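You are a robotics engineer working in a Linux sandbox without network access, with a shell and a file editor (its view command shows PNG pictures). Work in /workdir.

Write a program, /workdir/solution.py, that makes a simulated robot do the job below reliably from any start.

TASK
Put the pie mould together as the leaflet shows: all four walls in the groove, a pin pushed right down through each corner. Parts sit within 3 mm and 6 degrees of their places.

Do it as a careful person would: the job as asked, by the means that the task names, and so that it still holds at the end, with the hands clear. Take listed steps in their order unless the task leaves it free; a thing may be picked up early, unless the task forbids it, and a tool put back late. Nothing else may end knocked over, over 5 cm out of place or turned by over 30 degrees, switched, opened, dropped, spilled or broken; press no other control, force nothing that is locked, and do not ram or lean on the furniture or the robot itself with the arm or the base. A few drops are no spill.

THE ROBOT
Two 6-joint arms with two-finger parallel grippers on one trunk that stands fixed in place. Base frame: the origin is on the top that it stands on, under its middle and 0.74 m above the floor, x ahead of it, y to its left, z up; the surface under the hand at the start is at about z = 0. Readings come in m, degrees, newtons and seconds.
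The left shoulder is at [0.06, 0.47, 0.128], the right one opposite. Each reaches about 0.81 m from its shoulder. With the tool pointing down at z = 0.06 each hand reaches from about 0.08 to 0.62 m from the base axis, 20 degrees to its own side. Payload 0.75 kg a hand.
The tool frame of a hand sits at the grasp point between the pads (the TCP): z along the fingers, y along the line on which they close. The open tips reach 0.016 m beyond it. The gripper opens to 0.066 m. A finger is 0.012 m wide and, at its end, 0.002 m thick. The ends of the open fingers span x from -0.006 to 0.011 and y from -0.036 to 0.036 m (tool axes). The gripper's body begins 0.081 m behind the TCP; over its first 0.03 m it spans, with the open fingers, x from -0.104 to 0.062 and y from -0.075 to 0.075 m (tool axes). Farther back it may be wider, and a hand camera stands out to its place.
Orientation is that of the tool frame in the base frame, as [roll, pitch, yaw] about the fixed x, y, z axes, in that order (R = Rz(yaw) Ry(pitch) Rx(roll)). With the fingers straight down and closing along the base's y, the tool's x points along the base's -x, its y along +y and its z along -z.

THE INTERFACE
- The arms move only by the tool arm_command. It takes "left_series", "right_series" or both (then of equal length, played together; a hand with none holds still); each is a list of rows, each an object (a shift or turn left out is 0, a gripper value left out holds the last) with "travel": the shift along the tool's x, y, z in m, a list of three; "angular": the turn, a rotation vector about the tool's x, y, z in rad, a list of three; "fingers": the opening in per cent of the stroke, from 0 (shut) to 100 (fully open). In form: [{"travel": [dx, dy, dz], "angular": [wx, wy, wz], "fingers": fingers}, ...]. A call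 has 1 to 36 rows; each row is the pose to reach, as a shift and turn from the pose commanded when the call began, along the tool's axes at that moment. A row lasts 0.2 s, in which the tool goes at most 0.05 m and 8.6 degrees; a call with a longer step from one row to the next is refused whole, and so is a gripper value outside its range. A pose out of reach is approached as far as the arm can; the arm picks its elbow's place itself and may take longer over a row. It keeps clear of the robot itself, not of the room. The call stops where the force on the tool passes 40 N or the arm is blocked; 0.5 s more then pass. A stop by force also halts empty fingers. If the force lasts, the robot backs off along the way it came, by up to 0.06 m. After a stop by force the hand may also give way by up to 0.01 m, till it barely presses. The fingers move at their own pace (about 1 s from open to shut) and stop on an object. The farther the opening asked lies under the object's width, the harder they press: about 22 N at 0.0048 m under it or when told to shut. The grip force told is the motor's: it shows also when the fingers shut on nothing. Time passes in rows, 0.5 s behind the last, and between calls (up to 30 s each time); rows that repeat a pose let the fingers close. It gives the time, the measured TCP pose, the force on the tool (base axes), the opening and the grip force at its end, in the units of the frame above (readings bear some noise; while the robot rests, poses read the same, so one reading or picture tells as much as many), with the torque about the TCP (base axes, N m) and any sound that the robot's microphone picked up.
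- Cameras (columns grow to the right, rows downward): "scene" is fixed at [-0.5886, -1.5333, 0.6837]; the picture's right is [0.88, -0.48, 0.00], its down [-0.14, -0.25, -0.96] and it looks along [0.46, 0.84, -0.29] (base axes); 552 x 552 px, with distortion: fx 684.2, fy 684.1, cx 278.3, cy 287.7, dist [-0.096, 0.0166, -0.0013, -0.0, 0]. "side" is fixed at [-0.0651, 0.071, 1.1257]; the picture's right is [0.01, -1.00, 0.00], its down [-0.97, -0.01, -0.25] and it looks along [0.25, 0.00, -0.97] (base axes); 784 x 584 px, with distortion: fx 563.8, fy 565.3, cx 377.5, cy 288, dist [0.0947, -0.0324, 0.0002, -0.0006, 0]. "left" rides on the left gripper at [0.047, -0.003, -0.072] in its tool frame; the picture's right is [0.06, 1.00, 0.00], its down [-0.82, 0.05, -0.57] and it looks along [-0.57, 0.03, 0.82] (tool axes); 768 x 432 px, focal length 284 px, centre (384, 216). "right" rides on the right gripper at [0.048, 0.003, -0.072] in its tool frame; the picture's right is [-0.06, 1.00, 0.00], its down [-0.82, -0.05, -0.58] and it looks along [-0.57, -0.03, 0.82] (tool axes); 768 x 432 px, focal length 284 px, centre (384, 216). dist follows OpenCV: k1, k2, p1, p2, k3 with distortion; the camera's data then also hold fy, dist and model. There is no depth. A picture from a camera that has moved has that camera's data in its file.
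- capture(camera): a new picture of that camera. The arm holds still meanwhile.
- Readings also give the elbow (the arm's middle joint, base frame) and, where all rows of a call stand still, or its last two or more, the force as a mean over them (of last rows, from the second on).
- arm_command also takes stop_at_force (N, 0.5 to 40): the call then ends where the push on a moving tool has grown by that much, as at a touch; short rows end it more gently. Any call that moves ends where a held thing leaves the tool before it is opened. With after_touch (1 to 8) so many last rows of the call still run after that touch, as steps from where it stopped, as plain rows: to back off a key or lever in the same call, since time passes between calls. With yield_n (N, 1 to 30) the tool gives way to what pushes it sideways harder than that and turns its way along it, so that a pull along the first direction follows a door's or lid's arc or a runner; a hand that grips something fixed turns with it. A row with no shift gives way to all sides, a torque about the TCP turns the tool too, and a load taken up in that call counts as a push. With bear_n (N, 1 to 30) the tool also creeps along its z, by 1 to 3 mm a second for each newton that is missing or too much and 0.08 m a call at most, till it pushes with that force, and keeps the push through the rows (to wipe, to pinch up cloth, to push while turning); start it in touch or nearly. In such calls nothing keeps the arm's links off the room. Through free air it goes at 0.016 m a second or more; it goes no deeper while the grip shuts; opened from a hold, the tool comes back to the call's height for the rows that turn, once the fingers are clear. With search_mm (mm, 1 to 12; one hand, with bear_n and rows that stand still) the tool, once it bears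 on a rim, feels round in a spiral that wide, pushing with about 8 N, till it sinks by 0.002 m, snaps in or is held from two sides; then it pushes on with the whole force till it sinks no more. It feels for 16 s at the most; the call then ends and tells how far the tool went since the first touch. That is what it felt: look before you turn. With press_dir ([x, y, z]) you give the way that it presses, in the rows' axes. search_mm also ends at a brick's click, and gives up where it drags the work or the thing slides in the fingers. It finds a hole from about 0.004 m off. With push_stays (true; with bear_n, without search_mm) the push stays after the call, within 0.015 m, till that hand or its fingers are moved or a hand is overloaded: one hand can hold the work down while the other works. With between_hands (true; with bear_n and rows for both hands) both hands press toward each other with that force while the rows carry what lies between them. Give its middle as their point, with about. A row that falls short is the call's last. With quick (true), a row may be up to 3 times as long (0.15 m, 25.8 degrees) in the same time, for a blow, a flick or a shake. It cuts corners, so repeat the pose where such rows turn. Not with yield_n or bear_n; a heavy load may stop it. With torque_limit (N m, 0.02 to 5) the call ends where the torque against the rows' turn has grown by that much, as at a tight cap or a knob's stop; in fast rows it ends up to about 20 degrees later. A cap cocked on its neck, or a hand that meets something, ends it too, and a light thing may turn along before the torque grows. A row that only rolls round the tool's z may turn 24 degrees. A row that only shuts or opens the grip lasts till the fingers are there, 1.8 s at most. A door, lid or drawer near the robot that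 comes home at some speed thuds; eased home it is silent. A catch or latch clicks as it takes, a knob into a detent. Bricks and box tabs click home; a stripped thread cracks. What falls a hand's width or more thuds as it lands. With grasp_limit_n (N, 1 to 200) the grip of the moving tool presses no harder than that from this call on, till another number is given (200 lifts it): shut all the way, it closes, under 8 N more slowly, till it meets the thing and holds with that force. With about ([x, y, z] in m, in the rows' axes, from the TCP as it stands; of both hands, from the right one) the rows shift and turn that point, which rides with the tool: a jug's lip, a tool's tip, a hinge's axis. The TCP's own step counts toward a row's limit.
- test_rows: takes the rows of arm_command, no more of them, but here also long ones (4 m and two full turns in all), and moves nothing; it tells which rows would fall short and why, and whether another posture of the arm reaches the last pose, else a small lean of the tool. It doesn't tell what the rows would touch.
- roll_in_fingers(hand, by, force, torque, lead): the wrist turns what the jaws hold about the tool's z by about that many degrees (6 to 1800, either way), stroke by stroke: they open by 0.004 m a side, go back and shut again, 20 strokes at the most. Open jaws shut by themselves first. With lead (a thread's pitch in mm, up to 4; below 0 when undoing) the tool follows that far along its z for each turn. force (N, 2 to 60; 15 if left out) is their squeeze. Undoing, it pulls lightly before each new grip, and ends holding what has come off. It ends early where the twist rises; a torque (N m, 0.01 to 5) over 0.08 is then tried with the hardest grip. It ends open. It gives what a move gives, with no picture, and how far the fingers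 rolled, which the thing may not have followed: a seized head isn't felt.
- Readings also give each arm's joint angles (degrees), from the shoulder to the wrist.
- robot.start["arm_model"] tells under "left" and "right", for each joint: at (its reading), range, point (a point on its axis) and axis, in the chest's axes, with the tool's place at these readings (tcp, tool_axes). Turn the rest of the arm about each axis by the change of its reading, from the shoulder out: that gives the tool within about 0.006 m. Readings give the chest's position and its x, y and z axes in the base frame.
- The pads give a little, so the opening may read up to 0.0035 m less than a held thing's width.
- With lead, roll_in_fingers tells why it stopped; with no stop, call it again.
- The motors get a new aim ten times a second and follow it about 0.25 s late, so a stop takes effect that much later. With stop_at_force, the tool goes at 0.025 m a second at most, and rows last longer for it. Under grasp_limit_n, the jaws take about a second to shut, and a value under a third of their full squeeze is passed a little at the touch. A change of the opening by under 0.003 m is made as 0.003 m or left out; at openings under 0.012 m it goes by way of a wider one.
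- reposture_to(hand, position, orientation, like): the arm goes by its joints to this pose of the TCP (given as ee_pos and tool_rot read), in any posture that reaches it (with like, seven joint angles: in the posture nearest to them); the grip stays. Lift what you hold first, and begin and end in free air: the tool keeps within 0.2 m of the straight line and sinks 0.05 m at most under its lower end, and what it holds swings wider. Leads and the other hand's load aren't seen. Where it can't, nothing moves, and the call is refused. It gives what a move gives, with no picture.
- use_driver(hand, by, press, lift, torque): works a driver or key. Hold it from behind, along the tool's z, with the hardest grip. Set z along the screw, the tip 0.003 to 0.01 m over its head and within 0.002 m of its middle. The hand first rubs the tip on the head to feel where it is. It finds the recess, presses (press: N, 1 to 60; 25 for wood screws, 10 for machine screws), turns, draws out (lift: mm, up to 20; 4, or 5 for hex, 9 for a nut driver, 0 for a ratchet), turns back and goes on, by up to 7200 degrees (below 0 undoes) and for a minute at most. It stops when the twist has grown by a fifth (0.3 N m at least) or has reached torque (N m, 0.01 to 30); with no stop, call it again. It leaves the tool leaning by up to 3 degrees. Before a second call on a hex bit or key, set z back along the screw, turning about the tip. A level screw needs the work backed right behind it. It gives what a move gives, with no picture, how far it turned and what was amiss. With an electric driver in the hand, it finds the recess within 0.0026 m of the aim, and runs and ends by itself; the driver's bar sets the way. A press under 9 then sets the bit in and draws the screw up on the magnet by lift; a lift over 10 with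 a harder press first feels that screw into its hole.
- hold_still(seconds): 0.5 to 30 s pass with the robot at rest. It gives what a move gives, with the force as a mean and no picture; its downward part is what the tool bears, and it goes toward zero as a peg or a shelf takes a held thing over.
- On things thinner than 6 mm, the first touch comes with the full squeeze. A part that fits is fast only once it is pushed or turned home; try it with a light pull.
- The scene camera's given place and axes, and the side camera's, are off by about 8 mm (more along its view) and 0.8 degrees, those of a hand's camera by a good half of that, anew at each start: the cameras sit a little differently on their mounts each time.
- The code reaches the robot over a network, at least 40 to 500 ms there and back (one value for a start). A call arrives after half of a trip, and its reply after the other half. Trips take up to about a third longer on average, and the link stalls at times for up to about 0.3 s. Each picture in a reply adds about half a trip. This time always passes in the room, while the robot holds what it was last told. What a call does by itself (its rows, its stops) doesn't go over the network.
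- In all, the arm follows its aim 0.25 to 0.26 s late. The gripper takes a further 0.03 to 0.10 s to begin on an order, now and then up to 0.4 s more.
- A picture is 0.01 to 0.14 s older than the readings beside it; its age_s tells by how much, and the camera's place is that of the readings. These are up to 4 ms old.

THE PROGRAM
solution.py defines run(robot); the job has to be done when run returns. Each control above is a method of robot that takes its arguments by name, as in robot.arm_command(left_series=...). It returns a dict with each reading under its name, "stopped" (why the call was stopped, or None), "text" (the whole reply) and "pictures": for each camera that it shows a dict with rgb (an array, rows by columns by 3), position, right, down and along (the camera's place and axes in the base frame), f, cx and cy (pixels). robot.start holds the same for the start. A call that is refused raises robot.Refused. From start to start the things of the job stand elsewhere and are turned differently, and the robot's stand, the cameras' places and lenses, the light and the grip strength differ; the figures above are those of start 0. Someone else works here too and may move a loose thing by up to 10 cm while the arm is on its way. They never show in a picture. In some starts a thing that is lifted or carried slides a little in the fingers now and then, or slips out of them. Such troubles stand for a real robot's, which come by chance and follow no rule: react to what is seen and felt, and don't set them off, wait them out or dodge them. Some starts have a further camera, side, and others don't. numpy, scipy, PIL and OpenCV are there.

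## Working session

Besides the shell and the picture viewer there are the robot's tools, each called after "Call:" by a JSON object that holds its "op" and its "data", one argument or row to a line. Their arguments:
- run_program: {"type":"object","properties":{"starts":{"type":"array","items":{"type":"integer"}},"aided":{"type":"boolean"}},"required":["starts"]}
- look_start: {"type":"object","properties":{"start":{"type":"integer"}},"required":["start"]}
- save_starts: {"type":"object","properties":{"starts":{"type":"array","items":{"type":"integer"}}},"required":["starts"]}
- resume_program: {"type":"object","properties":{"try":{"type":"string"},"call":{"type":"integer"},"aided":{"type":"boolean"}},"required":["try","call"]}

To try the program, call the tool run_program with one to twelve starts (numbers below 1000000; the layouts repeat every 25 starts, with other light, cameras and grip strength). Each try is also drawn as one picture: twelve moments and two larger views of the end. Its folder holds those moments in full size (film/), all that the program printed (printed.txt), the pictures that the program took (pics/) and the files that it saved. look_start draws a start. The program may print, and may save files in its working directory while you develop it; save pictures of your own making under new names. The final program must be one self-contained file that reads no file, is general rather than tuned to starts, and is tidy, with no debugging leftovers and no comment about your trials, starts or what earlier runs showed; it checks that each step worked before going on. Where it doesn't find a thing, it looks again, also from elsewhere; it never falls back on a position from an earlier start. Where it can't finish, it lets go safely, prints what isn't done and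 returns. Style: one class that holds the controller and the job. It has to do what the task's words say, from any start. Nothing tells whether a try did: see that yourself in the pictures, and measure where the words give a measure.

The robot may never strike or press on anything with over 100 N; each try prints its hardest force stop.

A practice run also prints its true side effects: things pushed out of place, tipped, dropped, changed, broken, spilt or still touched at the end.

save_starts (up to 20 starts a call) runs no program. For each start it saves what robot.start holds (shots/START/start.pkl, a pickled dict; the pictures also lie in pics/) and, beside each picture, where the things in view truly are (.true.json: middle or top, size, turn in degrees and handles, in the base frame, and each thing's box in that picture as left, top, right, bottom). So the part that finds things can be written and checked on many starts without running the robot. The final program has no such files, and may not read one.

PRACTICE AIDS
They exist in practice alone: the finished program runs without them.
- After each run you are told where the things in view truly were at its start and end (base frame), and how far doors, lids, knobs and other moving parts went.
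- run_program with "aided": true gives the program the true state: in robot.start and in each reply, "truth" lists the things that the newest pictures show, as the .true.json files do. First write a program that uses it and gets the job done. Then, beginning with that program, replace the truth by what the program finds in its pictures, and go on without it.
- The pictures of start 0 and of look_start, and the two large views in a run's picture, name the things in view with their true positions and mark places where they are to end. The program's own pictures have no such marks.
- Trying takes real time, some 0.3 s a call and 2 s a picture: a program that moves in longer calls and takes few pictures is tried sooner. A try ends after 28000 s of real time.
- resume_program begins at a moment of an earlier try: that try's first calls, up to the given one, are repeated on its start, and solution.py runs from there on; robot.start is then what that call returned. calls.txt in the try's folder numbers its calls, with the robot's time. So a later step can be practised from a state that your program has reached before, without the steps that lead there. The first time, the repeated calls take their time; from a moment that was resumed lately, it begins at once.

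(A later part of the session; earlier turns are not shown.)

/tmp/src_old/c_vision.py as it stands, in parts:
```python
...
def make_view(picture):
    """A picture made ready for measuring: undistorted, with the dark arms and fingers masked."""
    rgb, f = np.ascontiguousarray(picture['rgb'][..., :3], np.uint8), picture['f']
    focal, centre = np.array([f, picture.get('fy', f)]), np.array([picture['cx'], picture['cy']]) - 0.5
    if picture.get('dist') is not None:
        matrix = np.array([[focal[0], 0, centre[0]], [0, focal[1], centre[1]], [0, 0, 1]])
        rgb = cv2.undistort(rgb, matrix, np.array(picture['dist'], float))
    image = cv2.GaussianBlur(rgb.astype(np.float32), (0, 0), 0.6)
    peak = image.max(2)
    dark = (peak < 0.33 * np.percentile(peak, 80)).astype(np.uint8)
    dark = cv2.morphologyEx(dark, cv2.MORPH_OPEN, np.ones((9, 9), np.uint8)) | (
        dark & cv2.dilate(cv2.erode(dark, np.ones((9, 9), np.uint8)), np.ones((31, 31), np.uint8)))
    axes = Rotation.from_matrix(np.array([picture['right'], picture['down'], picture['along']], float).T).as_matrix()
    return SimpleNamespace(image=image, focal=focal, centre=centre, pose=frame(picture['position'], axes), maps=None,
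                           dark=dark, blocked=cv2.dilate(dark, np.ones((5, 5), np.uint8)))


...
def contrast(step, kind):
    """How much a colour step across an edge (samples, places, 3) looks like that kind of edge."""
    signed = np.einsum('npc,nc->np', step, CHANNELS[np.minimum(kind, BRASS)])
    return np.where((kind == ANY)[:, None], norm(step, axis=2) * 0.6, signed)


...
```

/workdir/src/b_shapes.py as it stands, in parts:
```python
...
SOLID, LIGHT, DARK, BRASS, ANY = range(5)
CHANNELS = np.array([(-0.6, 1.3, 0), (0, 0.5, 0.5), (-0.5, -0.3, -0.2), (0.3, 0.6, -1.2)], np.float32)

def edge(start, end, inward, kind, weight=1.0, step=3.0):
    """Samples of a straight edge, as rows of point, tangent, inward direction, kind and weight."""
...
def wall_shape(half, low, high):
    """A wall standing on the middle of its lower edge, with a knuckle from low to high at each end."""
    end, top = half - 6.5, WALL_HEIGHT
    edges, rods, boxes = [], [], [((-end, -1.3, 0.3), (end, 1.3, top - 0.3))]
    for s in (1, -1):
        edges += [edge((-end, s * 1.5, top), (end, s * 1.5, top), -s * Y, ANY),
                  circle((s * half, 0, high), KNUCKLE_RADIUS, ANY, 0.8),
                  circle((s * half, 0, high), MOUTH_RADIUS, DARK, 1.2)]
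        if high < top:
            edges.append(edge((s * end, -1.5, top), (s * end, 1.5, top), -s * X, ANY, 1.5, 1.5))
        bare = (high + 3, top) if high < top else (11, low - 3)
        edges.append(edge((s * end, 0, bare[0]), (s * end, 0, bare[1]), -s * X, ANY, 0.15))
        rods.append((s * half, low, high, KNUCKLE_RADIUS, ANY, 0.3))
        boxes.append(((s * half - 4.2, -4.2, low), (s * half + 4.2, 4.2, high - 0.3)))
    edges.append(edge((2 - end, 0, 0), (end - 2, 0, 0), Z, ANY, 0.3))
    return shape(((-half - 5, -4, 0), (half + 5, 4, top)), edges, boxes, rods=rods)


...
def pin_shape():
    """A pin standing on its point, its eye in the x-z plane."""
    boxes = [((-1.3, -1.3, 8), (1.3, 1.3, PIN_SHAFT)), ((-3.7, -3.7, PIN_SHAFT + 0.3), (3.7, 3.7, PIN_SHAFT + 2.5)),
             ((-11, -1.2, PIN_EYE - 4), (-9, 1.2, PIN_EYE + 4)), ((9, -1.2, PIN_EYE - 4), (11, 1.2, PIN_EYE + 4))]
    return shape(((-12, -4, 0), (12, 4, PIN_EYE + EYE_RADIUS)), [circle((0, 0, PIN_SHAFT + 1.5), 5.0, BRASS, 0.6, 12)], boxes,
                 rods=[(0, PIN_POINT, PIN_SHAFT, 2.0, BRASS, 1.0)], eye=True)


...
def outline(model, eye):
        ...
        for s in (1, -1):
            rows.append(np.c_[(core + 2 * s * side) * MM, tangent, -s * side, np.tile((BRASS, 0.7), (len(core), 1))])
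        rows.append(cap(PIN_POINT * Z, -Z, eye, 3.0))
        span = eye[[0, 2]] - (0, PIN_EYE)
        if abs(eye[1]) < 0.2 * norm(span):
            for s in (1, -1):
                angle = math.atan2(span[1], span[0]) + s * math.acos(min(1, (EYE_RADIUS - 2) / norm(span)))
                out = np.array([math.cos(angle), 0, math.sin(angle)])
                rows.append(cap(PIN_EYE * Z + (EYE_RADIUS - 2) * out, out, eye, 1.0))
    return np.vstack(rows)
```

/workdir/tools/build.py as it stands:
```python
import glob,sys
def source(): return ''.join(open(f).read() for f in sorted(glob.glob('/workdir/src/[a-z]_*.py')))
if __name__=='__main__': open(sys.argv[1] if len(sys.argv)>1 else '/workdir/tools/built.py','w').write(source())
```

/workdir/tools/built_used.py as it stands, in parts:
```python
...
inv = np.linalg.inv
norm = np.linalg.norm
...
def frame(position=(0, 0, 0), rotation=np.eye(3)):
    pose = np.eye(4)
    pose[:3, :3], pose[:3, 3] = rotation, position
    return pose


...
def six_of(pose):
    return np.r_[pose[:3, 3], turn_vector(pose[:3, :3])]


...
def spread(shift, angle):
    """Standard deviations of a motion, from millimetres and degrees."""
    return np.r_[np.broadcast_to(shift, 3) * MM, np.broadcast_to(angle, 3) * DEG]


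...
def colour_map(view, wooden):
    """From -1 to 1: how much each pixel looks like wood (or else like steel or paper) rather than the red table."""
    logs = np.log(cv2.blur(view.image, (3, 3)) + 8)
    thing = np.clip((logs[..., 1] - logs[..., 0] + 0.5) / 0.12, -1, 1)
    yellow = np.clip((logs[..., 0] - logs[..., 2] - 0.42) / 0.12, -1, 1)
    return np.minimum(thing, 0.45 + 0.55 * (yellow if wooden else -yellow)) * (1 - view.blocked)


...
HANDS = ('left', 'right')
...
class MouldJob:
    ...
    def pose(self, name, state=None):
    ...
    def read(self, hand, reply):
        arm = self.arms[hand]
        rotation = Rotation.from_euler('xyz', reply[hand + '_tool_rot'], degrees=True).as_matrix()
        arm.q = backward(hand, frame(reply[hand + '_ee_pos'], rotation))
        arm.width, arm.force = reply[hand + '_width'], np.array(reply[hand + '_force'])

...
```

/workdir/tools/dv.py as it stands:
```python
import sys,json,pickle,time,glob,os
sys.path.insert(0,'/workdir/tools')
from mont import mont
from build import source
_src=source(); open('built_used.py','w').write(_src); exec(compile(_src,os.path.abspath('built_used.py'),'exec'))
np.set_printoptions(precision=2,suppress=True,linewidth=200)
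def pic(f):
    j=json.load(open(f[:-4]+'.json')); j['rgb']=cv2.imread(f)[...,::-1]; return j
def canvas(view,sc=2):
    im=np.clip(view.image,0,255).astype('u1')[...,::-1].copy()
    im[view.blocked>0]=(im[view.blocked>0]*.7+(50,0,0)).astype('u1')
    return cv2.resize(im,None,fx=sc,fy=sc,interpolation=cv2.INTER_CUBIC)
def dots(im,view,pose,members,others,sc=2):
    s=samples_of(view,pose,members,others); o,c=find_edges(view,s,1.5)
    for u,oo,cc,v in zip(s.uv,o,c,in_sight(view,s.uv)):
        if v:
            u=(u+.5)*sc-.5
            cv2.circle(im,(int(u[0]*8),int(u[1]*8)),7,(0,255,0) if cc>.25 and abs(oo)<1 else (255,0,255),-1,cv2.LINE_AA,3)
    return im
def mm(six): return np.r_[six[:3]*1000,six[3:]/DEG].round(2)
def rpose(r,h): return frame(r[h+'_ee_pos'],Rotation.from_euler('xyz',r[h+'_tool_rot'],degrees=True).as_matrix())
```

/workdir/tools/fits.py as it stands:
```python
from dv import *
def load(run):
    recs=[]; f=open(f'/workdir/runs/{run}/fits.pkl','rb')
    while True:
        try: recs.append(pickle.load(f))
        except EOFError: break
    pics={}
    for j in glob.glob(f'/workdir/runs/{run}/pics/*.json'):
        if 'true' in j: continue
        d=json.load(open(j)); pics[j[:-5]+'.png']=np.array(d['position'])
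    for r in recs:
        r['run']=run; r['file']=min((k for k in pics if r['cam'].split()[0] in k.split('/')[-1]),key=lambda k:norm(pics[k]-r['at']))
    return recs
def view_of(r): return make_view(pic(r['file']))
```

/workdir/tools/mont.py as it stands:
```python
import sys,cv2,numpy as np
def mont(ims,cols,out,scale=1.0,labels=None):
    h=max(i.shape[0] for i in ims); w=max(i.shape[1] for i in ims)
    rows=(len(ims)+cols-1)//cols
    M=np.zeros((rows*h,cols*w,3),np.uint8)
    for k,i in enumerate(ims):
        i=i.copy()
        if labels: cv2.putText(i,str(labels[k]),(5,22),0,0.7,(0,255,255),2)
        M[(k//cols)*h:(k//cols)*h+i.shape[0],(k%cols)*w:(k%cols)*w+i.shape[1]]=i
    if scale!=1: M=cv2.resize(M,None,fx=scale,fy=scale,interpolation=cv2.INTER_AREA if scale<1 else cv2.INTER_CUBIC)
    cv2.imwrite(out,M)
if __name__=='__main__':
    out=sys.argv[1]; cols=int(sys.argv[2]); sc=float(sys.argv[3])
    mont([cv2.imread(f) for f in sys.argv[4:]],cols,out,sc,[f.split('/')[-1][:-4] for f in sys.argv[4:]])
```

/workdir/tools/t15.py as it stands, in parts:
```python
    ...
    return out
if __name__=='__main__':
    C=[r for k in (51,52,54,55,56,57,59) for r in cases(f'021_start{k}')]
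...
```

View /tmp/m.png

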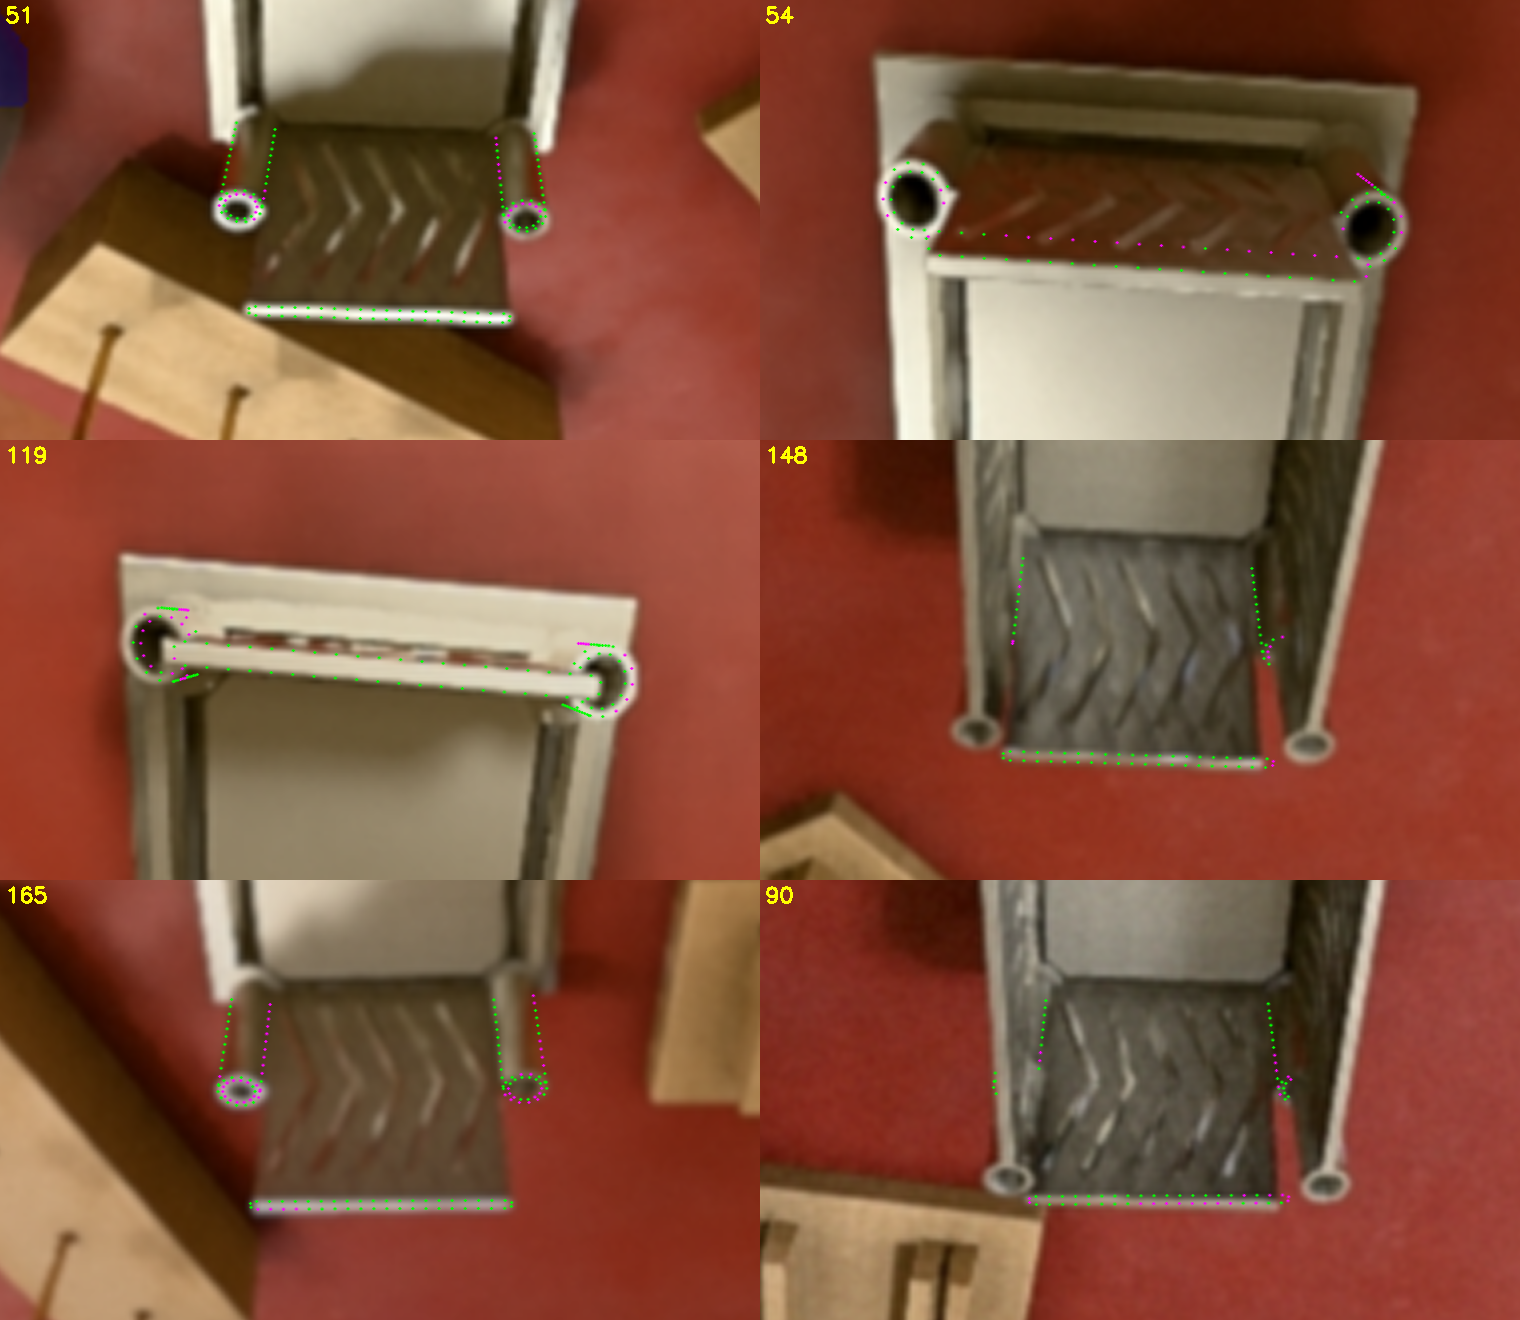

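```bash
cd /workdir/tools; cat > t17.py <<'E'
from fits import *
C=[r for r in pickle.load(open('lean.pkl','rb')) if not (r['run'][-2:]=='51' and r['n']>92)]
if not os.path.exists('lean2.pkl'):
    R={run:load(run) for run in {r['run'] for r in C}}; B={}
    for r in C:
        key=(r['run'],r['n'])
        if key not in B:
            b=[x for x in R[r['run']] if x['n']==r['n'] and x['name']=='base'][-1]; v=view_of(b)
            walls=[x for x in R[r['run']] if x['n']==r['n'] and 'wall' in x['name']]
            others=b['others']+[(m,b['pose']@w) for m,w in b['members'][1:]]
            B[key]=(b,fit(v,b['pose'],b['members'][:1],others,b['cover']))
        r['base'],r['new']=B[key]
    pickle.dump(C,open('lean2.pkl','wb'))
C=pickle.load(open('lean2.pkl','rb'))
def adj(T):
    R,t=T[:3,:3],T[:3,3]; K=np.cross(np.eye(3),t); return np.block([[R,K@R],[0*R,R]])
if len(sys.argv)>1: exec(sys.argv[1])
errs=[]
for i,r in enumerate(C):
    b,new=r['base'],r['new']; v=view_of(r)
    W=min((w for m,w in b['members'][1:]),key=lambda w:norm((b['result']@w-r['pose'])[:3,3]))
    A=adj(inv(W)); cover=A@new.cover@A.T+np.diag(spread((1.2,.3,.15),(3.5,.15,.2))**2)
    P=new.pose@W; sh=new.pose@inv(b['result'])
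    f=fit(v,P,r['members'],[(m,sh@p) for m,p in r['others']],cover)
    own=np.diag(spread((1.2,.3,.15),(3.5,.15,.2))**2); l=(own@inv(cover)@six_of(inv(P)@f.pose))[3]/DEG; sd=np.sqrt((own-own@inv(cover)@(cover-f.cover)@inv(cover)@own)[3,3])/DEG
    errs.append(abs(l)-r['true'])
    if abs(errs[-1])>1.8: print(i,r['run'][-2:],r['n'],r['name'],f"{l:.1f} sd {sd:.1f} true {r['true']} m {f.match:.2f} n {f.seen:.0f} base m {new.match:.2f}")
print(len(C),np.std(errs))
E
python t17.py
```

```text
1 51 36 short wall 2 -1.8 sd 0.5 true 0 m 0.69 n 100 base m 0.69
27 52 26 short wall 2 3.7 sd 0.4 true 6 m 0.67 n 101 base m 0.63
29 52 31 short wall 2 4.1 sd 0.4 true 6 m 0.68 n 103 base m 0.67
34 52 53 short wall 1 2.9 sd 0.4 true 6 m 0.38 n 100 base m 0.65
36 52 59 short wall 1 3.2 sd 0.5 true 6 m 0.39 n 99 base m 0.67
38 52 66 short wall 1 3.0 sd 0.5 true 6 m 0.37 n 100 base m 0.65
42 52 72 long wall 1 -0.0 sd 0.5 true 4 m 0.71 n 165 base m 0.64
45 52 82 long wall 1 0.5 sd 0.5 true 4 m 0.41 n 165 base m 0.67
48 52 88 long wall 1 0.6 sd 0.5 true 4 m 0.51 n 164 base m 0.67
165 57 69 short wall 2 -4.5 sd 0.7 true 7 m 0.39 n 54 base m 0.70
185 0.819762032777299
```

```bash
cd /workdir/tools; cat > /tmp/v1.py <<'E'
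for k in ('short wall','long wall'):
    e=SHAPES[k].edges; top=(abs(e[:,2]-.08)<1e-6)&(abs(abs(e[:,1])-.0015)<1e-6)&(abs(e[:,3])>.999)
    idx=np.where(top)[0]; e[idx[::SKIP],9]=LIGHT
E
for sk in 1 2; do python t17.py "SKIP=$sk;exec(open('/tmp/v1.py').read())"; done; python t17.py "_s=spread
def spread(a,b): return _s((1.2,.3,1.5),(4.5,1,.2)) if a==(1.2,.3,.15) else _s(a,b)"
```

```text
1 51 36 short wall 2 -1.8 sd 0.5 true 0 m 0.69 n 100 base m 0.69
27 52 26 short wall 2 3.7 sd 0.4 true 6 m 0.67 n 101 base m 0.63
29 52 31 short wall 2 4.1 sd 0.4 true 6 m 0.68 n 103 base m 0.67
42 52 72 long wall 1 -0.0 sd 0.5 true 4 m 0.71 n 165 base m 0.64
45 52 82 long wall 1 0.5 sd 0.5 true 4 m 0.39 n 165 base m 0.67
48 52 88 long wall 1 0.6 sd 0.5 true 4 m 0.50 n 164 base m 0.67
185 0.737347299883446
1 51 36 short wall 2 -1.8 sd 0.5 true 0 m 0.69 n 100 base m 0.69
27 52 26 short wall 2 3.7 sd 0.4 true 6 m 0.67 n 101 base m 0.63
29 52 31 short wall 2 4.1 sd 0.4 true 6 m 0.68 n 103 base m 0.67
42 52 72 long wall 1 -0.0 sd 0.5 true 4 m 0.71 n 165 base m 0.64
45 52 82 long wall 1 0.5 sd 0.5 true 4 m 0.40 n 165 base m 0.67
48 52 88 long wall 1 0.6 sd 0.5 true 4 m 0.51 n 164 base m 0.67
185 0.7251238917909381
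27 52 26 short wall 2 4.0 sd 0.7 true 6 m 0.68 n 102 base m 0.63
29 52 31 short wall 2 4.1 sd 0.7 true 6 m 0.68 n 103 base m 0.67
32 52 46 short wall 1 3.0 sd 0.9 true 6 m 0.41 n 98 base m 0.70
34 52 53 short wall 1 2.7 sd 0.9 true 6 m 0.38 n 100 base m 0.65
36 52 59 short wall 1 2.8 sd 0.9 true 6 m 0.39 n 99 base m 0.67
38 52 66 short wall 1 2.7 sd 0.9 true 6 m 0.37 n 100 base m 0.65
42 52 72 long wall 1 0.1 sd 0.5 true 4 m 0.73 n 167 base m 0.64
45 52 82 long wall 1 0.5 sd 0.5 true 4 m 0.49 n 163 base m 0.67
48 52 88 long wall 1 0.7 sd 0.6 true 4 m 0.53 n 163 base m 0.67
141 57 27 short wall 1 -4.2 sd 1.1 true 6 m 0.47 n 99 base m 0.62
149 57 53 short wall 2 -5.1 sd 1.4 true 7 m 0.65 n 53 base m 0.67
185 0.9070281999829471
```

```bash
cd /workdir; python - <<'E'
p='src/b_shapes.py'; s=open(p).read()
s=s.replace("""        edges += [edge((-end, s * 1.5, top), (end, s * 1.5, top), -s * Y, ANY),
""","""        edges += [edge((-end, s * 1.5, top), (end - 3, s * 1.5, top), -s * Y, ANY, step=6),
                  edge((3 - end, s * 1.5, top), (end, s * 1.5, top), -s * Y, LIGHT, step=6),
""")
open(p,'w').write(s)
E
cd tools; cat > t18.py <<'E'
from fits import *
def adj(T):
    R,t=T[:3,:3],T[:3,3]; K=np.cross(np.eye(3),t); return np.block([[R,K@R],[0*R,R]])
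def wide(r,v,sig=spread((3,.2,5),(.3,4,.3)),down=.004):
    G=frame(KINDS[r['members'][0][0]].grasp); A=adj(G)
    P=r['pose']@frame(-down*Z); f=fit(v,P,r['members'],r['others'],r['cover']+A@np.diag(sig**2)@A.T)
    f.d=mm(six_of(inv(G)@inv(r['pose'])@f.pose@G))[[0,2,4]].round(1); return f
if __name__=='__main__':
  for run in sys.argv[2:]:
    last=None
    for r in load(run):
        if r['parent'] in HANDS and r['name'].startswith(sys.argv[1]):
            if last!=r['name']: print('\n'+run[-2:],r['name'],end=': '); k=0
            last=r['name']; k+=1
            if k>3: continue
            v=view_of(r); n=fit(v,r['pose'],r['members'],r['others'],r['cover']); f=wide(r,v)
            print(f"o{r['n']} {n.match:.2f}>{f.match:.2f}{f.d}".replace('  ',' '),end=' ')
E
python t18.py short 021_start5{1,4,5,7,9};  python t18.py long 021_start5{1,4,5,7,9}
```

```text
51 short wall 1: o19 0.56>0.56[0. 0. 0.6] o20 0.62>0.62[ 0. 0. -0.] o21 0.61>0.61[ 0. -0.  0.1] 
51 short wall 2: o27 0.55>0.55[-0.3 0.4 -0.2] o28 0.57>0.55[ 0.2 -0.2 0.5] o29 0.55>0.54[ 0. -0.3 -0.1] 
51 short wall 1: o77 0.53>0.52[ 0.1 0.4 -0.7] o81 0.55>0.58[0.4 0.5 0.2] o82 0.48>0.58[-0.9 -0.3 -0.5] 
54 short wall 1: o13 0.49>0.50[-0. -0.1 0. ] o14 0.39>0.52[-0.4 -6.8 -1.6] o15 0.37>0.51[-0.6 -4.6 -0.3] 
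54 short wall 2: o23 0.53>0.52[ 0.2 0.7 -0. ] o24 0.37>0.41[-0.2 -4.3 -0.7] o25 0.38>0.44[-0.6 -2.9 -0.6] 
54 short wall 1: o55 0.56>0.52[-0.8 -2.6 -2.2] o56 0.47>0.55[ 0.3 -4.3 -0.9] o57 0.54>0.51[ 0.7 -5. -2.6] 
55 short wall 1: o13 0.56>0.56[-0.1 -0.4 -0.3] o14 0.61>0.61[0.1 0.2 0.2] o15 0.61>0.61[ 0.2 -0.  0.4] 
55 short wall 2: o21 0.54>0.54[-0.2 0.8 -0.1] o22 0.54>0.54[0.1 0.2 0.2] o23 0.55>0.57[-0.1 -0.1 -0.2] 
55 short wall 1: o77 0.53>0.53[-0.2 1.  0.1] 
57 short wall 1: o14 0.53>0.52[-0.2 -1. -0.2] o15 0.53>0.51[-0.2 -2.6 -0.6] o16 0.55>0.55[-0.1 -0.2 -0.1] 
57 short wall 2: o22 0.52>0.52[ 0.3 0.8 -0. ] o23 0.48>0.51[-0.4 -2.6 -1.2] o24 0.44>0.47[-0.2 -1.3 -0.2] 
57 short wall 1: o56 0.43>0.49[ 1. -2.2 -1.4] 
57 short wall 2: o60 0.46>0.50[-1.6 -2.8 2.3] 
57 short wall 1: o64 0.55>0.59[ 0.7 -2.1 -0.5] 
57 short wall 2: o72 0.49>0.53[-0.9 -0.6 1. ] 
59 short wall 1: o13 0.58>0.58[-0.1 0.  0. ] o14 0.56>0.56[ 0.3 -0.1 0.5] o15 0.56>0.57[-0. 0. 0.] 
59 short wall 2: o25 0.30>0.55[ -2.8 -11.9  0.6] o26 0.27>0.49[ -3.2 -11.7 -0.2] o27 0.25>0.45[ -3.2 -11.7 -0.1] 
59 short wall 1: o69 0.38>0.45[-1.3 -1.5 3.4] 
51 long wall 1: o40 0.67>0.67[-0.  0.4 -0.2] o41 0.67>0.67[ 0. -0.2 -0.1] o42 0.66>0.66[ 0. -0. -0.] 
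51 long wall 2: o56 0.65>0.65[ 0.8 0.6 -0.4] o57 0.64>0.64[ 0.2 -0. -0.3] o58 0.65>0.65[-0. -0.2 -0.1] 
54 long wall 1: o32 0.73>0.73[-0.2 0.8 0.1] o33 0.70>0.70[ 0. -0.2 -0.1] o34 0.67>0.67[ 0. -0.3 -0.1] 
54 long wall 2: o42 0.63>0.63[-0.3 1.6 0.2] o43 0.60>0.60[ 0.6 -0.1 3.7] o44 0.59>0.59[ 0. -0.1 0. ] 
55 long wall 1: o30 0.33>0.50[-2.4 -9.  0.5] o31 0.48>0.60[-2.4 -6.7 -2.6] o32 0.47>0.47[-2. -1.2 -0.6] 
55 long wall 2: o64 0.66>0.66[-0.  1.6 0.7] o65 0.67>0.67[-0. -0. 0.] o66 0.69>0.68[ 0. -0.1 0. ] 
55 long wall 1: o81 0.58>0.58[ 0.1 0. -0. ] 
57 long wall 1: o31 0.43>0.45[-0.3 0.2 0.2] o32 0.63>0.61[ 0.9 -0.6 4.8] o33 0.61>0.60[ 0. -0.1 0.2] 
57 long wall 2: o47 0.56>0.56[0.2 1.1 0.2] o48 0.61>0.61[ 0. -0.2 -0.1] o49 0.62>0.62[ 0. -0.2 -0.1] 
59 long wall 1: o50 0.57>0.57[ 0.1 -0. -0.3] o51 0.64>0.64[-0.  0.2 0.1] o52 0.65>0.64[ 0. -0.6 -0.3] 
59 long wall 2: o60 0.57>0.58[ 0.3 0.5 -0.4] o61 0.63>0.63[-0.5 -7.6 -4. ] o62 0.64>0.64[-0. -0.1 -0. ] 
```

```bash
cd /workdir/tools; python t18.py pin 021_start5{2,4,5,6,9} | tr -s ' '
```

```text
52 pin 1: o102 0.39>0.43[ 2.8 -3.3 0.8] o103 0.18>0.20[ 2.5 -2.6 0.6] o104 0.22>0.23[ 2. -2.4 0.1] 
52 pin 2: o113 0.37>0.36[ 0.4 -5. -0.6] o114 0.39>0.41[ 2.6 -2. 0.8] o115 0.31>0.36[ 1.2 -1.4 1.7] 
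52 pin 3: o123 0.37>0.40[ 0.7 -7.3 -1. ] o124 0.16>0.18[ 2.1 -2.5 -2.1] o125 0.17>0.18[ 1.7 -1.8 0.7] 
52 pin 4: o133 0.45>0.49[ 0.7 -8.3 -1.3] o134 0.41>0.47[ 0.8 -8. -1.4] o135 0.37>0.42[ 1.9 -1.3 0.7] 
54 pin 1: o70 0.42>0.45[-1.9 -2.8 -0.9] o71 0.50>0.52[-2. -1.7 -0.8] o72 0.41>0.53[-1.6 -1.9 1.5] 
54 pin 2: o81 0.52>0.55[-1.5 -7. 0.7] o82 0.41>0.43[-2.6 -2.2 -1.5] o83 0.34>0.40[-2.4 -2.2 -0.4] 
54 pin 3: o91 0.54>0.56[-2.3 -2.6 -0.9] o92 0.50>0.51[-1.8 -2.6 -0.6] o93 0.42>0.46[ 0.5 -5.2 -1.7] 
54 pin 4: o101 0.54>0.57[-1.2 -3.6 0.3] o102 0.34>0.39[-0.2 -4.8 -0.7] o103 0.21>0.30[-1.9 -5.9 1.7] 
55 pin 1: o86 0.44>0.45[-2. -2. -1.] o87 0.45>0.45[-0.7 -0.3 -0.5] o88 0.33>0.38[-1.2 -1.4 0.8] 
55 pin 2: o97 0.45>0.48[-2.5 -2.4 -1. ] o98 0.21>0.24[-2.7 -2.5 0.4] o99 0.24>0.25[-2.2 -2.2 -0.6] 
55 pin 3: o107 0.50>0.52[-1.5 -2.1 -0.9] o108 0.45>0.47[-1.8 -2.8 -0.8] o109 0.31>0.34[-1.6 -1.8 -1.1] 
55 pin 4: o117 0.43>0.47[-1.8 -2. -0.2] o118 0.28>0.33[-1.3 -3.8 -3.7] o119 0.25>0.28[-1.7 -5.4 0.2] 
56 pin 1: o66 0.46>0.47[-2.2 -2.4 -1. ] o67 0.42>0.48[-1.9 -1.9 0.3] o68 0.42>0.50[-1.6 -1.9 0.3] 
56 pin 2: o77 0.46>0.51[-2.9 -2.2 -0.6] o78 0.30>0.31[-1.8 -1.8 -1.3] o79 0.31>0.32[-1.9 -2.1 -0.2] 
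56 pin 3: o87 0.48>0.50[-2.1 -3.1 -1. ] o88 0.44>0.47[-2.5 -3. -0.4] o89 0.37>0.48[-2.3 -2.9 -2.1] 
56 pin 4: o97 0.46>0.49[-2.4 -3.1 -0.4] o98 0.21>0.22[-1.5 -3. 2.6] o99 0.24>0.27[-1.5 -3. 1.7] 
59 pin 1: o74 0.45>0.47[ 2. -1.9 0.6] o75 0.18>0.19[ 0.6 -0.6 2.4] o76 0.24>0.24[ 1.4 -1.5 0.5] 
59 pin 2: o85 0.45>0.48[ 2.3 -1.2 1.5] o86 0.26>0.27[ 1.7 -2.2 0.3] o87 0.35>0.38[ 2.6 -2.8 1.1] 
59 pin 3: o95 0.44>0.44[ 1.2 -1. 0.9] o96 0.20>0.20[ 1.4 -1.2 0.2] o97 0.20>0.20[ 1.4 -1.2 0. ] 
59 pin 4: o105 0.39>0.41[ 1.9 -2.5 1. ] o106 0.46>0.43[ 1.7 -3.1 1.4] o107 0.45>0.52[ 1.8 -1.4 3.1] 
```

```bash
cd /workdir/tools; cat > t19.py <<'E'
from fits import *
ims=[]; R={}
for a in sys.argv[2:]:
    k,n=a.split(':'); run=sys.argv[1]+'_start'+k; R.setdefault(run,load(run))
    r=[r for r in R[run] if r['n']==int(n) and r['name'].startswith('pin ') and r['name']!='pin block'][0]
    v=view_of(r); sc=5; v.blocked[:]=0; im=canvas(v,sc); raw=im.copy(); v=view_of(r); dots(im,v,r['result'],r['members'],r['others'],sc)
    ims+= [x[80*sc:270*sc,364*sc:404*sc] for x in (raw,im)]
mont(ims,8,'/tmp/m.png',1)
E
python t19.py 021 59:74 59:75 56:98 55:118
```

```text
(no output)
```

View /tmp/m.png

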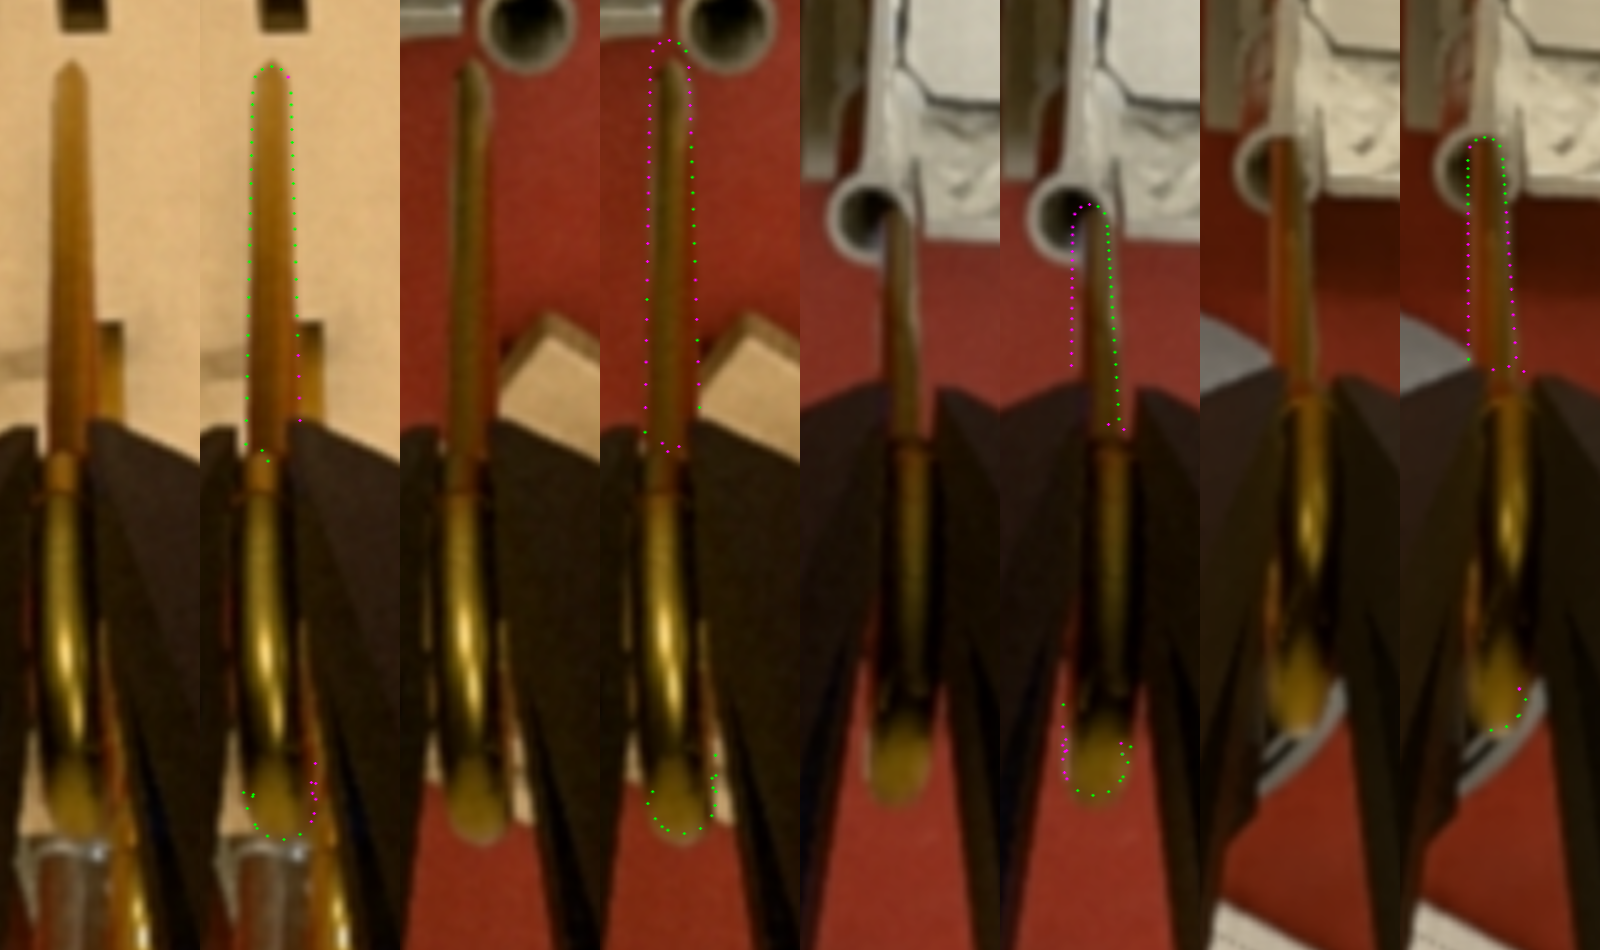

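```bash
cd /workdir; for k in 55 56; do awk '/seat_pin .* pin 4/{n++} n==1' runs/021_start$k/log.txt | tr -s ' ' | cut -c1-120 | grep -v "base m\|long wall\|search" | head -22; done
```

```text
>> seat_pin left pin 4
 f l 24 err [ 3.3 -0.3 -4.3 0.2 -1.2 0.5] [ 0.3 -1.2 0.6] 0.003 z 0.195 e 74 
 o118 l pin 4 m 0.28 n 51 |x| 1.8 d [ 5.5 1. -0.9 0.6 -2.3 0. ] BAD
REL pin 4 [ 2.4 -1.3 91. 0.6 -1.3 0.4]
 f l 3 err [ 0.1 0. 0.4 0.6 -0.2 0. ] [ 0.5 -4.3 1. ] 0.003 z 0.189 e 76 
 o119 l pin 4 m 0.25 n 45 |x| 0.6 d [-1.3 0. -0.6 -0. 0.9 0. ] BAD
REL pin 4 [-0.6 0.2 84.3 0.3 -0.5 0.3]
 trim True [-0.3 -0.1 0.3 0.5 -0.3 0.3]
 f l 10 err [ 1.1 -2.8 14. -1.8 -0.2 0.2] [ 0. -2.1 10.1] 0.003 z 0.184 e 80 
 o120 l pin 4 m 0.21 n 48 |x| 1.6 d [ 3.6 1.9 -1.2 0.9 -1.4 0. ] BAD
REL pin 4 [-2.3 -3.4 79.6 -1.6 1.2 -0.1]
!! SETBACK pin 4 does not go down
truth [('mould', [0.192, 0.055, 0.007], 35.0, 0), ('short', [0.117, 0.002, 0.044], 125.0, 0), ('long ', [0.214, 0.025, 0
 f l 4 err [-1.5 -1.5 -0.3 -0.4 0.2 -0.5] [-0.5 -0.6 -1.9] 0.003 z 0.196 e 78 
>> seat_pin left pin 4
 f l 26 err [ 3.9 2.1 -4.6 1.4 -0.8 0.6] [-0.3 5.1 -2.2] 0.0028 z 0.197 e 53 
 o98 l pin 4 m 0.21 n 53 |x| 0.9 d [ 1. 0.8 -0.4 0.4 -0.4 0. ] BAD
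REL pin 4 [ 3.6 -2.7 89.2 0.2 -1.5 0.5]
 f l 3 err [ 3.7 -0.1 -0.8 0.1 -1. 0.1] [ 0.8 -5.4 0.4] 0.0028 z 0.191 e 57 
 f l 3 err [-0.2 0.4 -0.5 0.2 -0.2 -0.3] [ 0.7 -5.1 -0.1] 0.0028 z 0.191 e 57 
 o99 l pin 4 m 0.24 n 47 |x| 1.3 d [-3.8 0.3 -1. 0.2 2.2 0.1] BAD
REL pin 4 [ 0.9 -0.2 83.6 -0.1 -0.2 -0.2]
 f l 3 err [-0.1 0. -0.3 -0.2 -0. 0. ] [ 1.4 -3.6 -0.6] 0.0028 z 0.191 e 57 
 trim True [-0.1 -0.1 -0.7 -0.2 -0.1 0. ]
 f l 9 err [-1.8 0.9 10.2 -0.8 0.2 0.3] [ 0.6 -2.6 8. ] 0.0028 z 0.184 e 60 
 o100 l pin 4 m 0.30 n 50 |x| 0.9 d [-0.4 1.1 -0.6 0.6 0.4 0.1] BAD
REL pin 4 [ 0.5 2. 76.5 0.1 0.8 0.1]
!! SETBACK pin 4 does not go down
truth [('mould', [0.202, 0.079, 0.007], -92.0, 0), ('short', [0.198, -0.013, 0.044], 178.0, 0), ('long ', [0.239, 0.078,
 f l 4 err [ 0.1 1. 0.4 0. -0. -0.1] [-1.3 3.2 -2.2] 0.0028 z 0.200 e 57 
```

```bash
cd /workdir/tools; cat > t20.py <<'E'
from t18 import *
import dv
if not os.path.exists('pins.pkl'):
    P=[]
    for run in sorted(glob.glob('/workdir/runs/021_*')):
        last=None
        for r in load(run.split('/')[-1]):
            if r['parent'] in HANDS and r['name'].startswith('pin') and r['name']!=last: P.append(r); last=r['name']
    pickle.dump(P,open('pins.pkl','wb'))
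P=pickle.load(open('pins.pkl','rb')); V=[view_of(r) for r in P]
src=open('/workdir/src/b_shapes.py').read()
for rad,wt in ((2,1),(2,3),(1.85,3),(1.7,3)):
    exec(src.replace('PIN_SHAFT, 2.0, BRASS',f'PIN_SHAFT, {rad}, BRASS').replace('out, out, eye, 1.0',f'out, out, eye, {wt}'),dv.__dict__)
    for down in (0,.008):
        D=[]
        for r,v in zip(P,V):
            f=wide(r,v,spread((1.2,.2,6),(.3,4,.3)),down); s=np.sign((inv(r['pose'])[:3,3])[0]); D.append(np.r_[f.d*(s,1,s),f.match])
        D=np.array(D); print(rad,wt,down,'med',np.median(D,0),'sd',D.std(0))
    print(D[:,1])
E
python t20.py
```

```text
2 1 0 med [-0.6  -0.8  -0.2   0.45] sd [0.15 0.62 0.35 0.05]
2 1 0.008 med [-0.9  -8.8   1.1   0.46] sd [0.37 3.29 0.87 0.05]
[ -9.7  -2.5 -11.6 -10.6 -10.  -11.3  -8.8  -9.5  -8.6  -6.   -1.4  -1.8  -1.2  -6.6  -9.5  -7.5  -1.9  -7.3  -9.9  -9.2  -9.4  -8.5  -9.5]
2 3 0 med [-0.6  -0.7  -0.3   0.44] sd [0.46 0.76 0.39 0.05]
2 3 0.008 med [-1.1  -2.2  -0.4   0.45] sd [0.61 4.08 1.15 0.05]
[ -7.8  -3.2 -11.8 -10.6 -10.2 -12.   -8.2  -1.8  -3.2  -1.1  -0.9  -1.5  -0.6  -1.4 -10.   -2.2  -2.4  -1.3  -1.8  -1.5  -0.2  -8.5  -1.5]
1.85 3 0 med [-0.5  -0.7  -0.2   0.48] sd [0.43 0.8  0.37 0.05]
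1.85 3 0.008 med [-0.9 -1.9  0.   0.5] sd [0.59 4.09 1.06 0.04]
[ -7.9  -3.  -11.9 -10.5 -10.8 -11.4  -7.4  -9.7  -2.9  -1.   -0.7  -1.2  -1.1  -1.1  -1.   -1.9  -2.   -1.4  -2.1  -0.8   0.   -0.6  -1.3]
1.7 3 0 med [-0.2  -0.3  -0.1   0.49] sd [0.47 0.81 0.38 0.04]
1.7 3 0.008 med [-0.6 -1.4  0.2  0.5] sd [0.54 3.58 0.91 0.04]
[ -7.5  -2.9 -11.8  -9.4  -9.4  -7.4  -6.5  -0.7  -2.6  -7.   -0.1  -0.9  -0.9  -0.6  -0.4  -1.4  -1.4  -1.2  -1.6  -0.7   0.5  -5.5  -1. ]
```

```bash
cd /workdir; python - <<'E'
p='src/b_shapes.py'; s=open(p).read()
s=s.replace("CHANNELS = np.array([(-0.6, 1.3, 0), (0, 0.5, 0.5), (-0.5, -0.3, -0.2), (0.3, 0.6, -1.2)], np.float32)",
"CHANNELS = np.array([(-0.6, 1.3, 0, 0), (0, 0.5, 0.5, 0), (-0.5, -0.3, -0.2, 0), (0, 0, 0, 1)], np.float32)")
open(p,'w').write(s)
p='src/c_vision.py'; s=open(p).read()
s=s.replace('''"""A picture made ready for measuring: undistorted, with the dark arms and fingers masked."""''','''"""A picture made ready for measuring: undistorted, with a plane for yellowness, the dark arms and fingers masked."""''')
s=s.replace("    axes = Rotation.from_matrix(np.array([picture['right']","    image = np.dstack([image, 70 * np.log((image[..., 1] + 14) / (image[..., 2] + 14))])\n    axes = Rotation.from_matrix(np.array([picture['right']")
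s=s.replace("(samples, places, 3)","(samples, places, planes)").replace("norm(step, axis=2) * 0.6","norm(step[..., :3], axis=2) * 0.6")
s=s.replace("np.log(cv2.blur(view.image, (3, 3)) + 8)","np.log(cv2.blur(view.image, (3, 3))[..., :3] + 8)")
open(p,'w').write(s)
p='tools/dv.py'; s=open(p).read()
s=s.replace("np.clip(view.image,0,255)","np.clip(view.image[...,:3],0,255)")
open(p,'w').write(s)
E
cd tools; cat > t20.py <<'E'
from t18 import *
import dv
if not os.path.exists('pins2.pkl'):
    P=[[],[]]
    for run in sorted(glob.glob('/workdir/runs/021_*')):
        last=None
        for r in load(run.split('/')[-1]):
            if r['parent'] in HANDS and r['name'].startswith('pin'):
                k=0 if r['name']!=last else k+1; last=r['name']
                if k<2: P[k].append(r)
    pickle.dump(P,open('pins2.pkl','wb'))
src=open('/workdir/src/b_shapes.py').read()
for P in pickle.load(open('pins2.pkl','rb')):
  V=[view_of(r) for r in P]
  for rad,wt in eval(sys.argv[1]):
    exec(src.replace('PIN_SHAFT, 2.0, BRASS',f'PIN_SHAFT, {rad}, BRASS').replace('out, out, eye, 1.0',f'out, out, eye, {wt}'),dv.__dict__)
    for down in (0,-.009,.006):
        D=[]
        for r,v in zip(P,V):
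            f=wide(r,v,spread((1.2,.2,6),(.3,4,.3)),down); s=np.sign((inv(r['pose'])[:3,3])[0]); D.append(np.r_[f.d*(s,1,s),f.match])
        D=np.array(D); print(rad,wt,down,'med',np.median(D,0),'sd',D.std(0),'minm',D[:,3].min().round(2),'z',np.sort(D[:,1])[[0,1,2,-3,-2,-1]])
E
python t20.py "((2,3),(1.8,3))"
```

```text
2 3 0 med [-0.2  -0.8   0.    0.38] sd [0.93 1.17 1.61 0.03] minm 0.3 z [-4.  -3.8 -2.2 -0.1 -0.1  1.6]
2 3 -0.009 med [0.   0.4  0.   0.36] sd [1.04 4.04 2.15 0.04] minm 0.28 z [-3.  -1.2 -0.8  8.8  9.8 14.2]
2 3 0.006 med [-0.7  -1.8   0.2   0.38] sd [1.01 2.57 2.64 0.05] minm 0.31 z [-10.   -7.9  -6.6  -0.6  -0.5  -0.3]
1.8 3 0 med [-0.6  -1.1   0.1   0.43] sd [0.85 1.27 1.12 0.04] minm 0.34 z [-5.2 -4.2 -3.4 -0.2 -0.1 -0.1]
1.8 3 -0.009 med [0.4 0.4 0.3 0.4] sd [0.87 2.03 2.01 0.05] minm 0.33 z [-1.4 -0.9 -0.7  3.1  3.9  8.5]
1.8 3 0.006 med [-0.9  -1.6   0.3   0.41] sd [1.03 2.55 1.54 0.05] minm 0.34 z [-10.3  -8.5  -6.2  -0.8  -0.5  -0.4]
2 3 0 med [-1.   -2.    0.7   0.39] sd [0.64 0.94 1.71 0.06] minm 0.3 z [-5.  -3.5 -3.1 -0.8 -0.8 -0.7]
2 3 -0.009 med [ 0.   -0.6   1.2   0.38] sd [0.63 1.63 1.81 0.05] minm 0.29 z [-5.2 -4.6 -2.8  1.1  1.2  1.3]
2 3 0.006 med [-1.6 -2.6  0.6  0.4] sd [0.52 2.05 1.65 0.06] minm 0.28 z [-9.1 -8.4 -6.3 -1.8 -1.7 -1.2]
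1.8 3 0 med [-0.9  -1.7   1.    0.44] sd [0.68 1.35 1.54 0.06] minm 0.3 z [-6.3 -5.  -3.2 -0.6 -0.6 -0.4]
1.8 3 -0.009 med [ 0.4  -0.5   1.2   0.43] sd [0.85 1.61 1.59 0.06] minm 0.33 z [-4.6 -4.4 -1.7  1.2  1.6  2.9]
1.8 3 0.006 med [-1.6  -2.2   0.6   0.44] sd [0.57 1.37 1.77 0.06] minm 0.33 z [-6.6 -5.9 -4.3 -1.4 -1.3 -0.8]
```

```bash
cd /workdir/tools; cat > t21.py <<'E'
from t18 import *
P=pickle.load(open('pins2.pkl','rb')); ims=[]
for r in P[0][::4]+P[1][1::3]:
    v=view_of(r); sc=4; c=364 if r['cam'][0]=='r' else 366
    f=wide(r,v,spread((1.2,.2,6),(.3,4,.3)),0)
    y=cv2.resize(np.clip(v.image[...,3]*1.8+20,0,255).astype('u1'),None,fx=sc,fy=sc,interpolation=cv2.INTER_CUBIC)[...,None].repeat(3,2)
    b=v.blocked.copy(); v.blocked[:]=0; raw=canvas(v,sc); v.blocked=b; dots(y,v,f.pose,r['members'],r['others'],sc)
    ims.append(np.hstack([x[75*sc:270*sc,376*sc:392*sc] for x in (raw,y)]))
mont(ims[:12],12,'/tmp/m.png',1)
E
python t21.py
```

```text
(no output)
```

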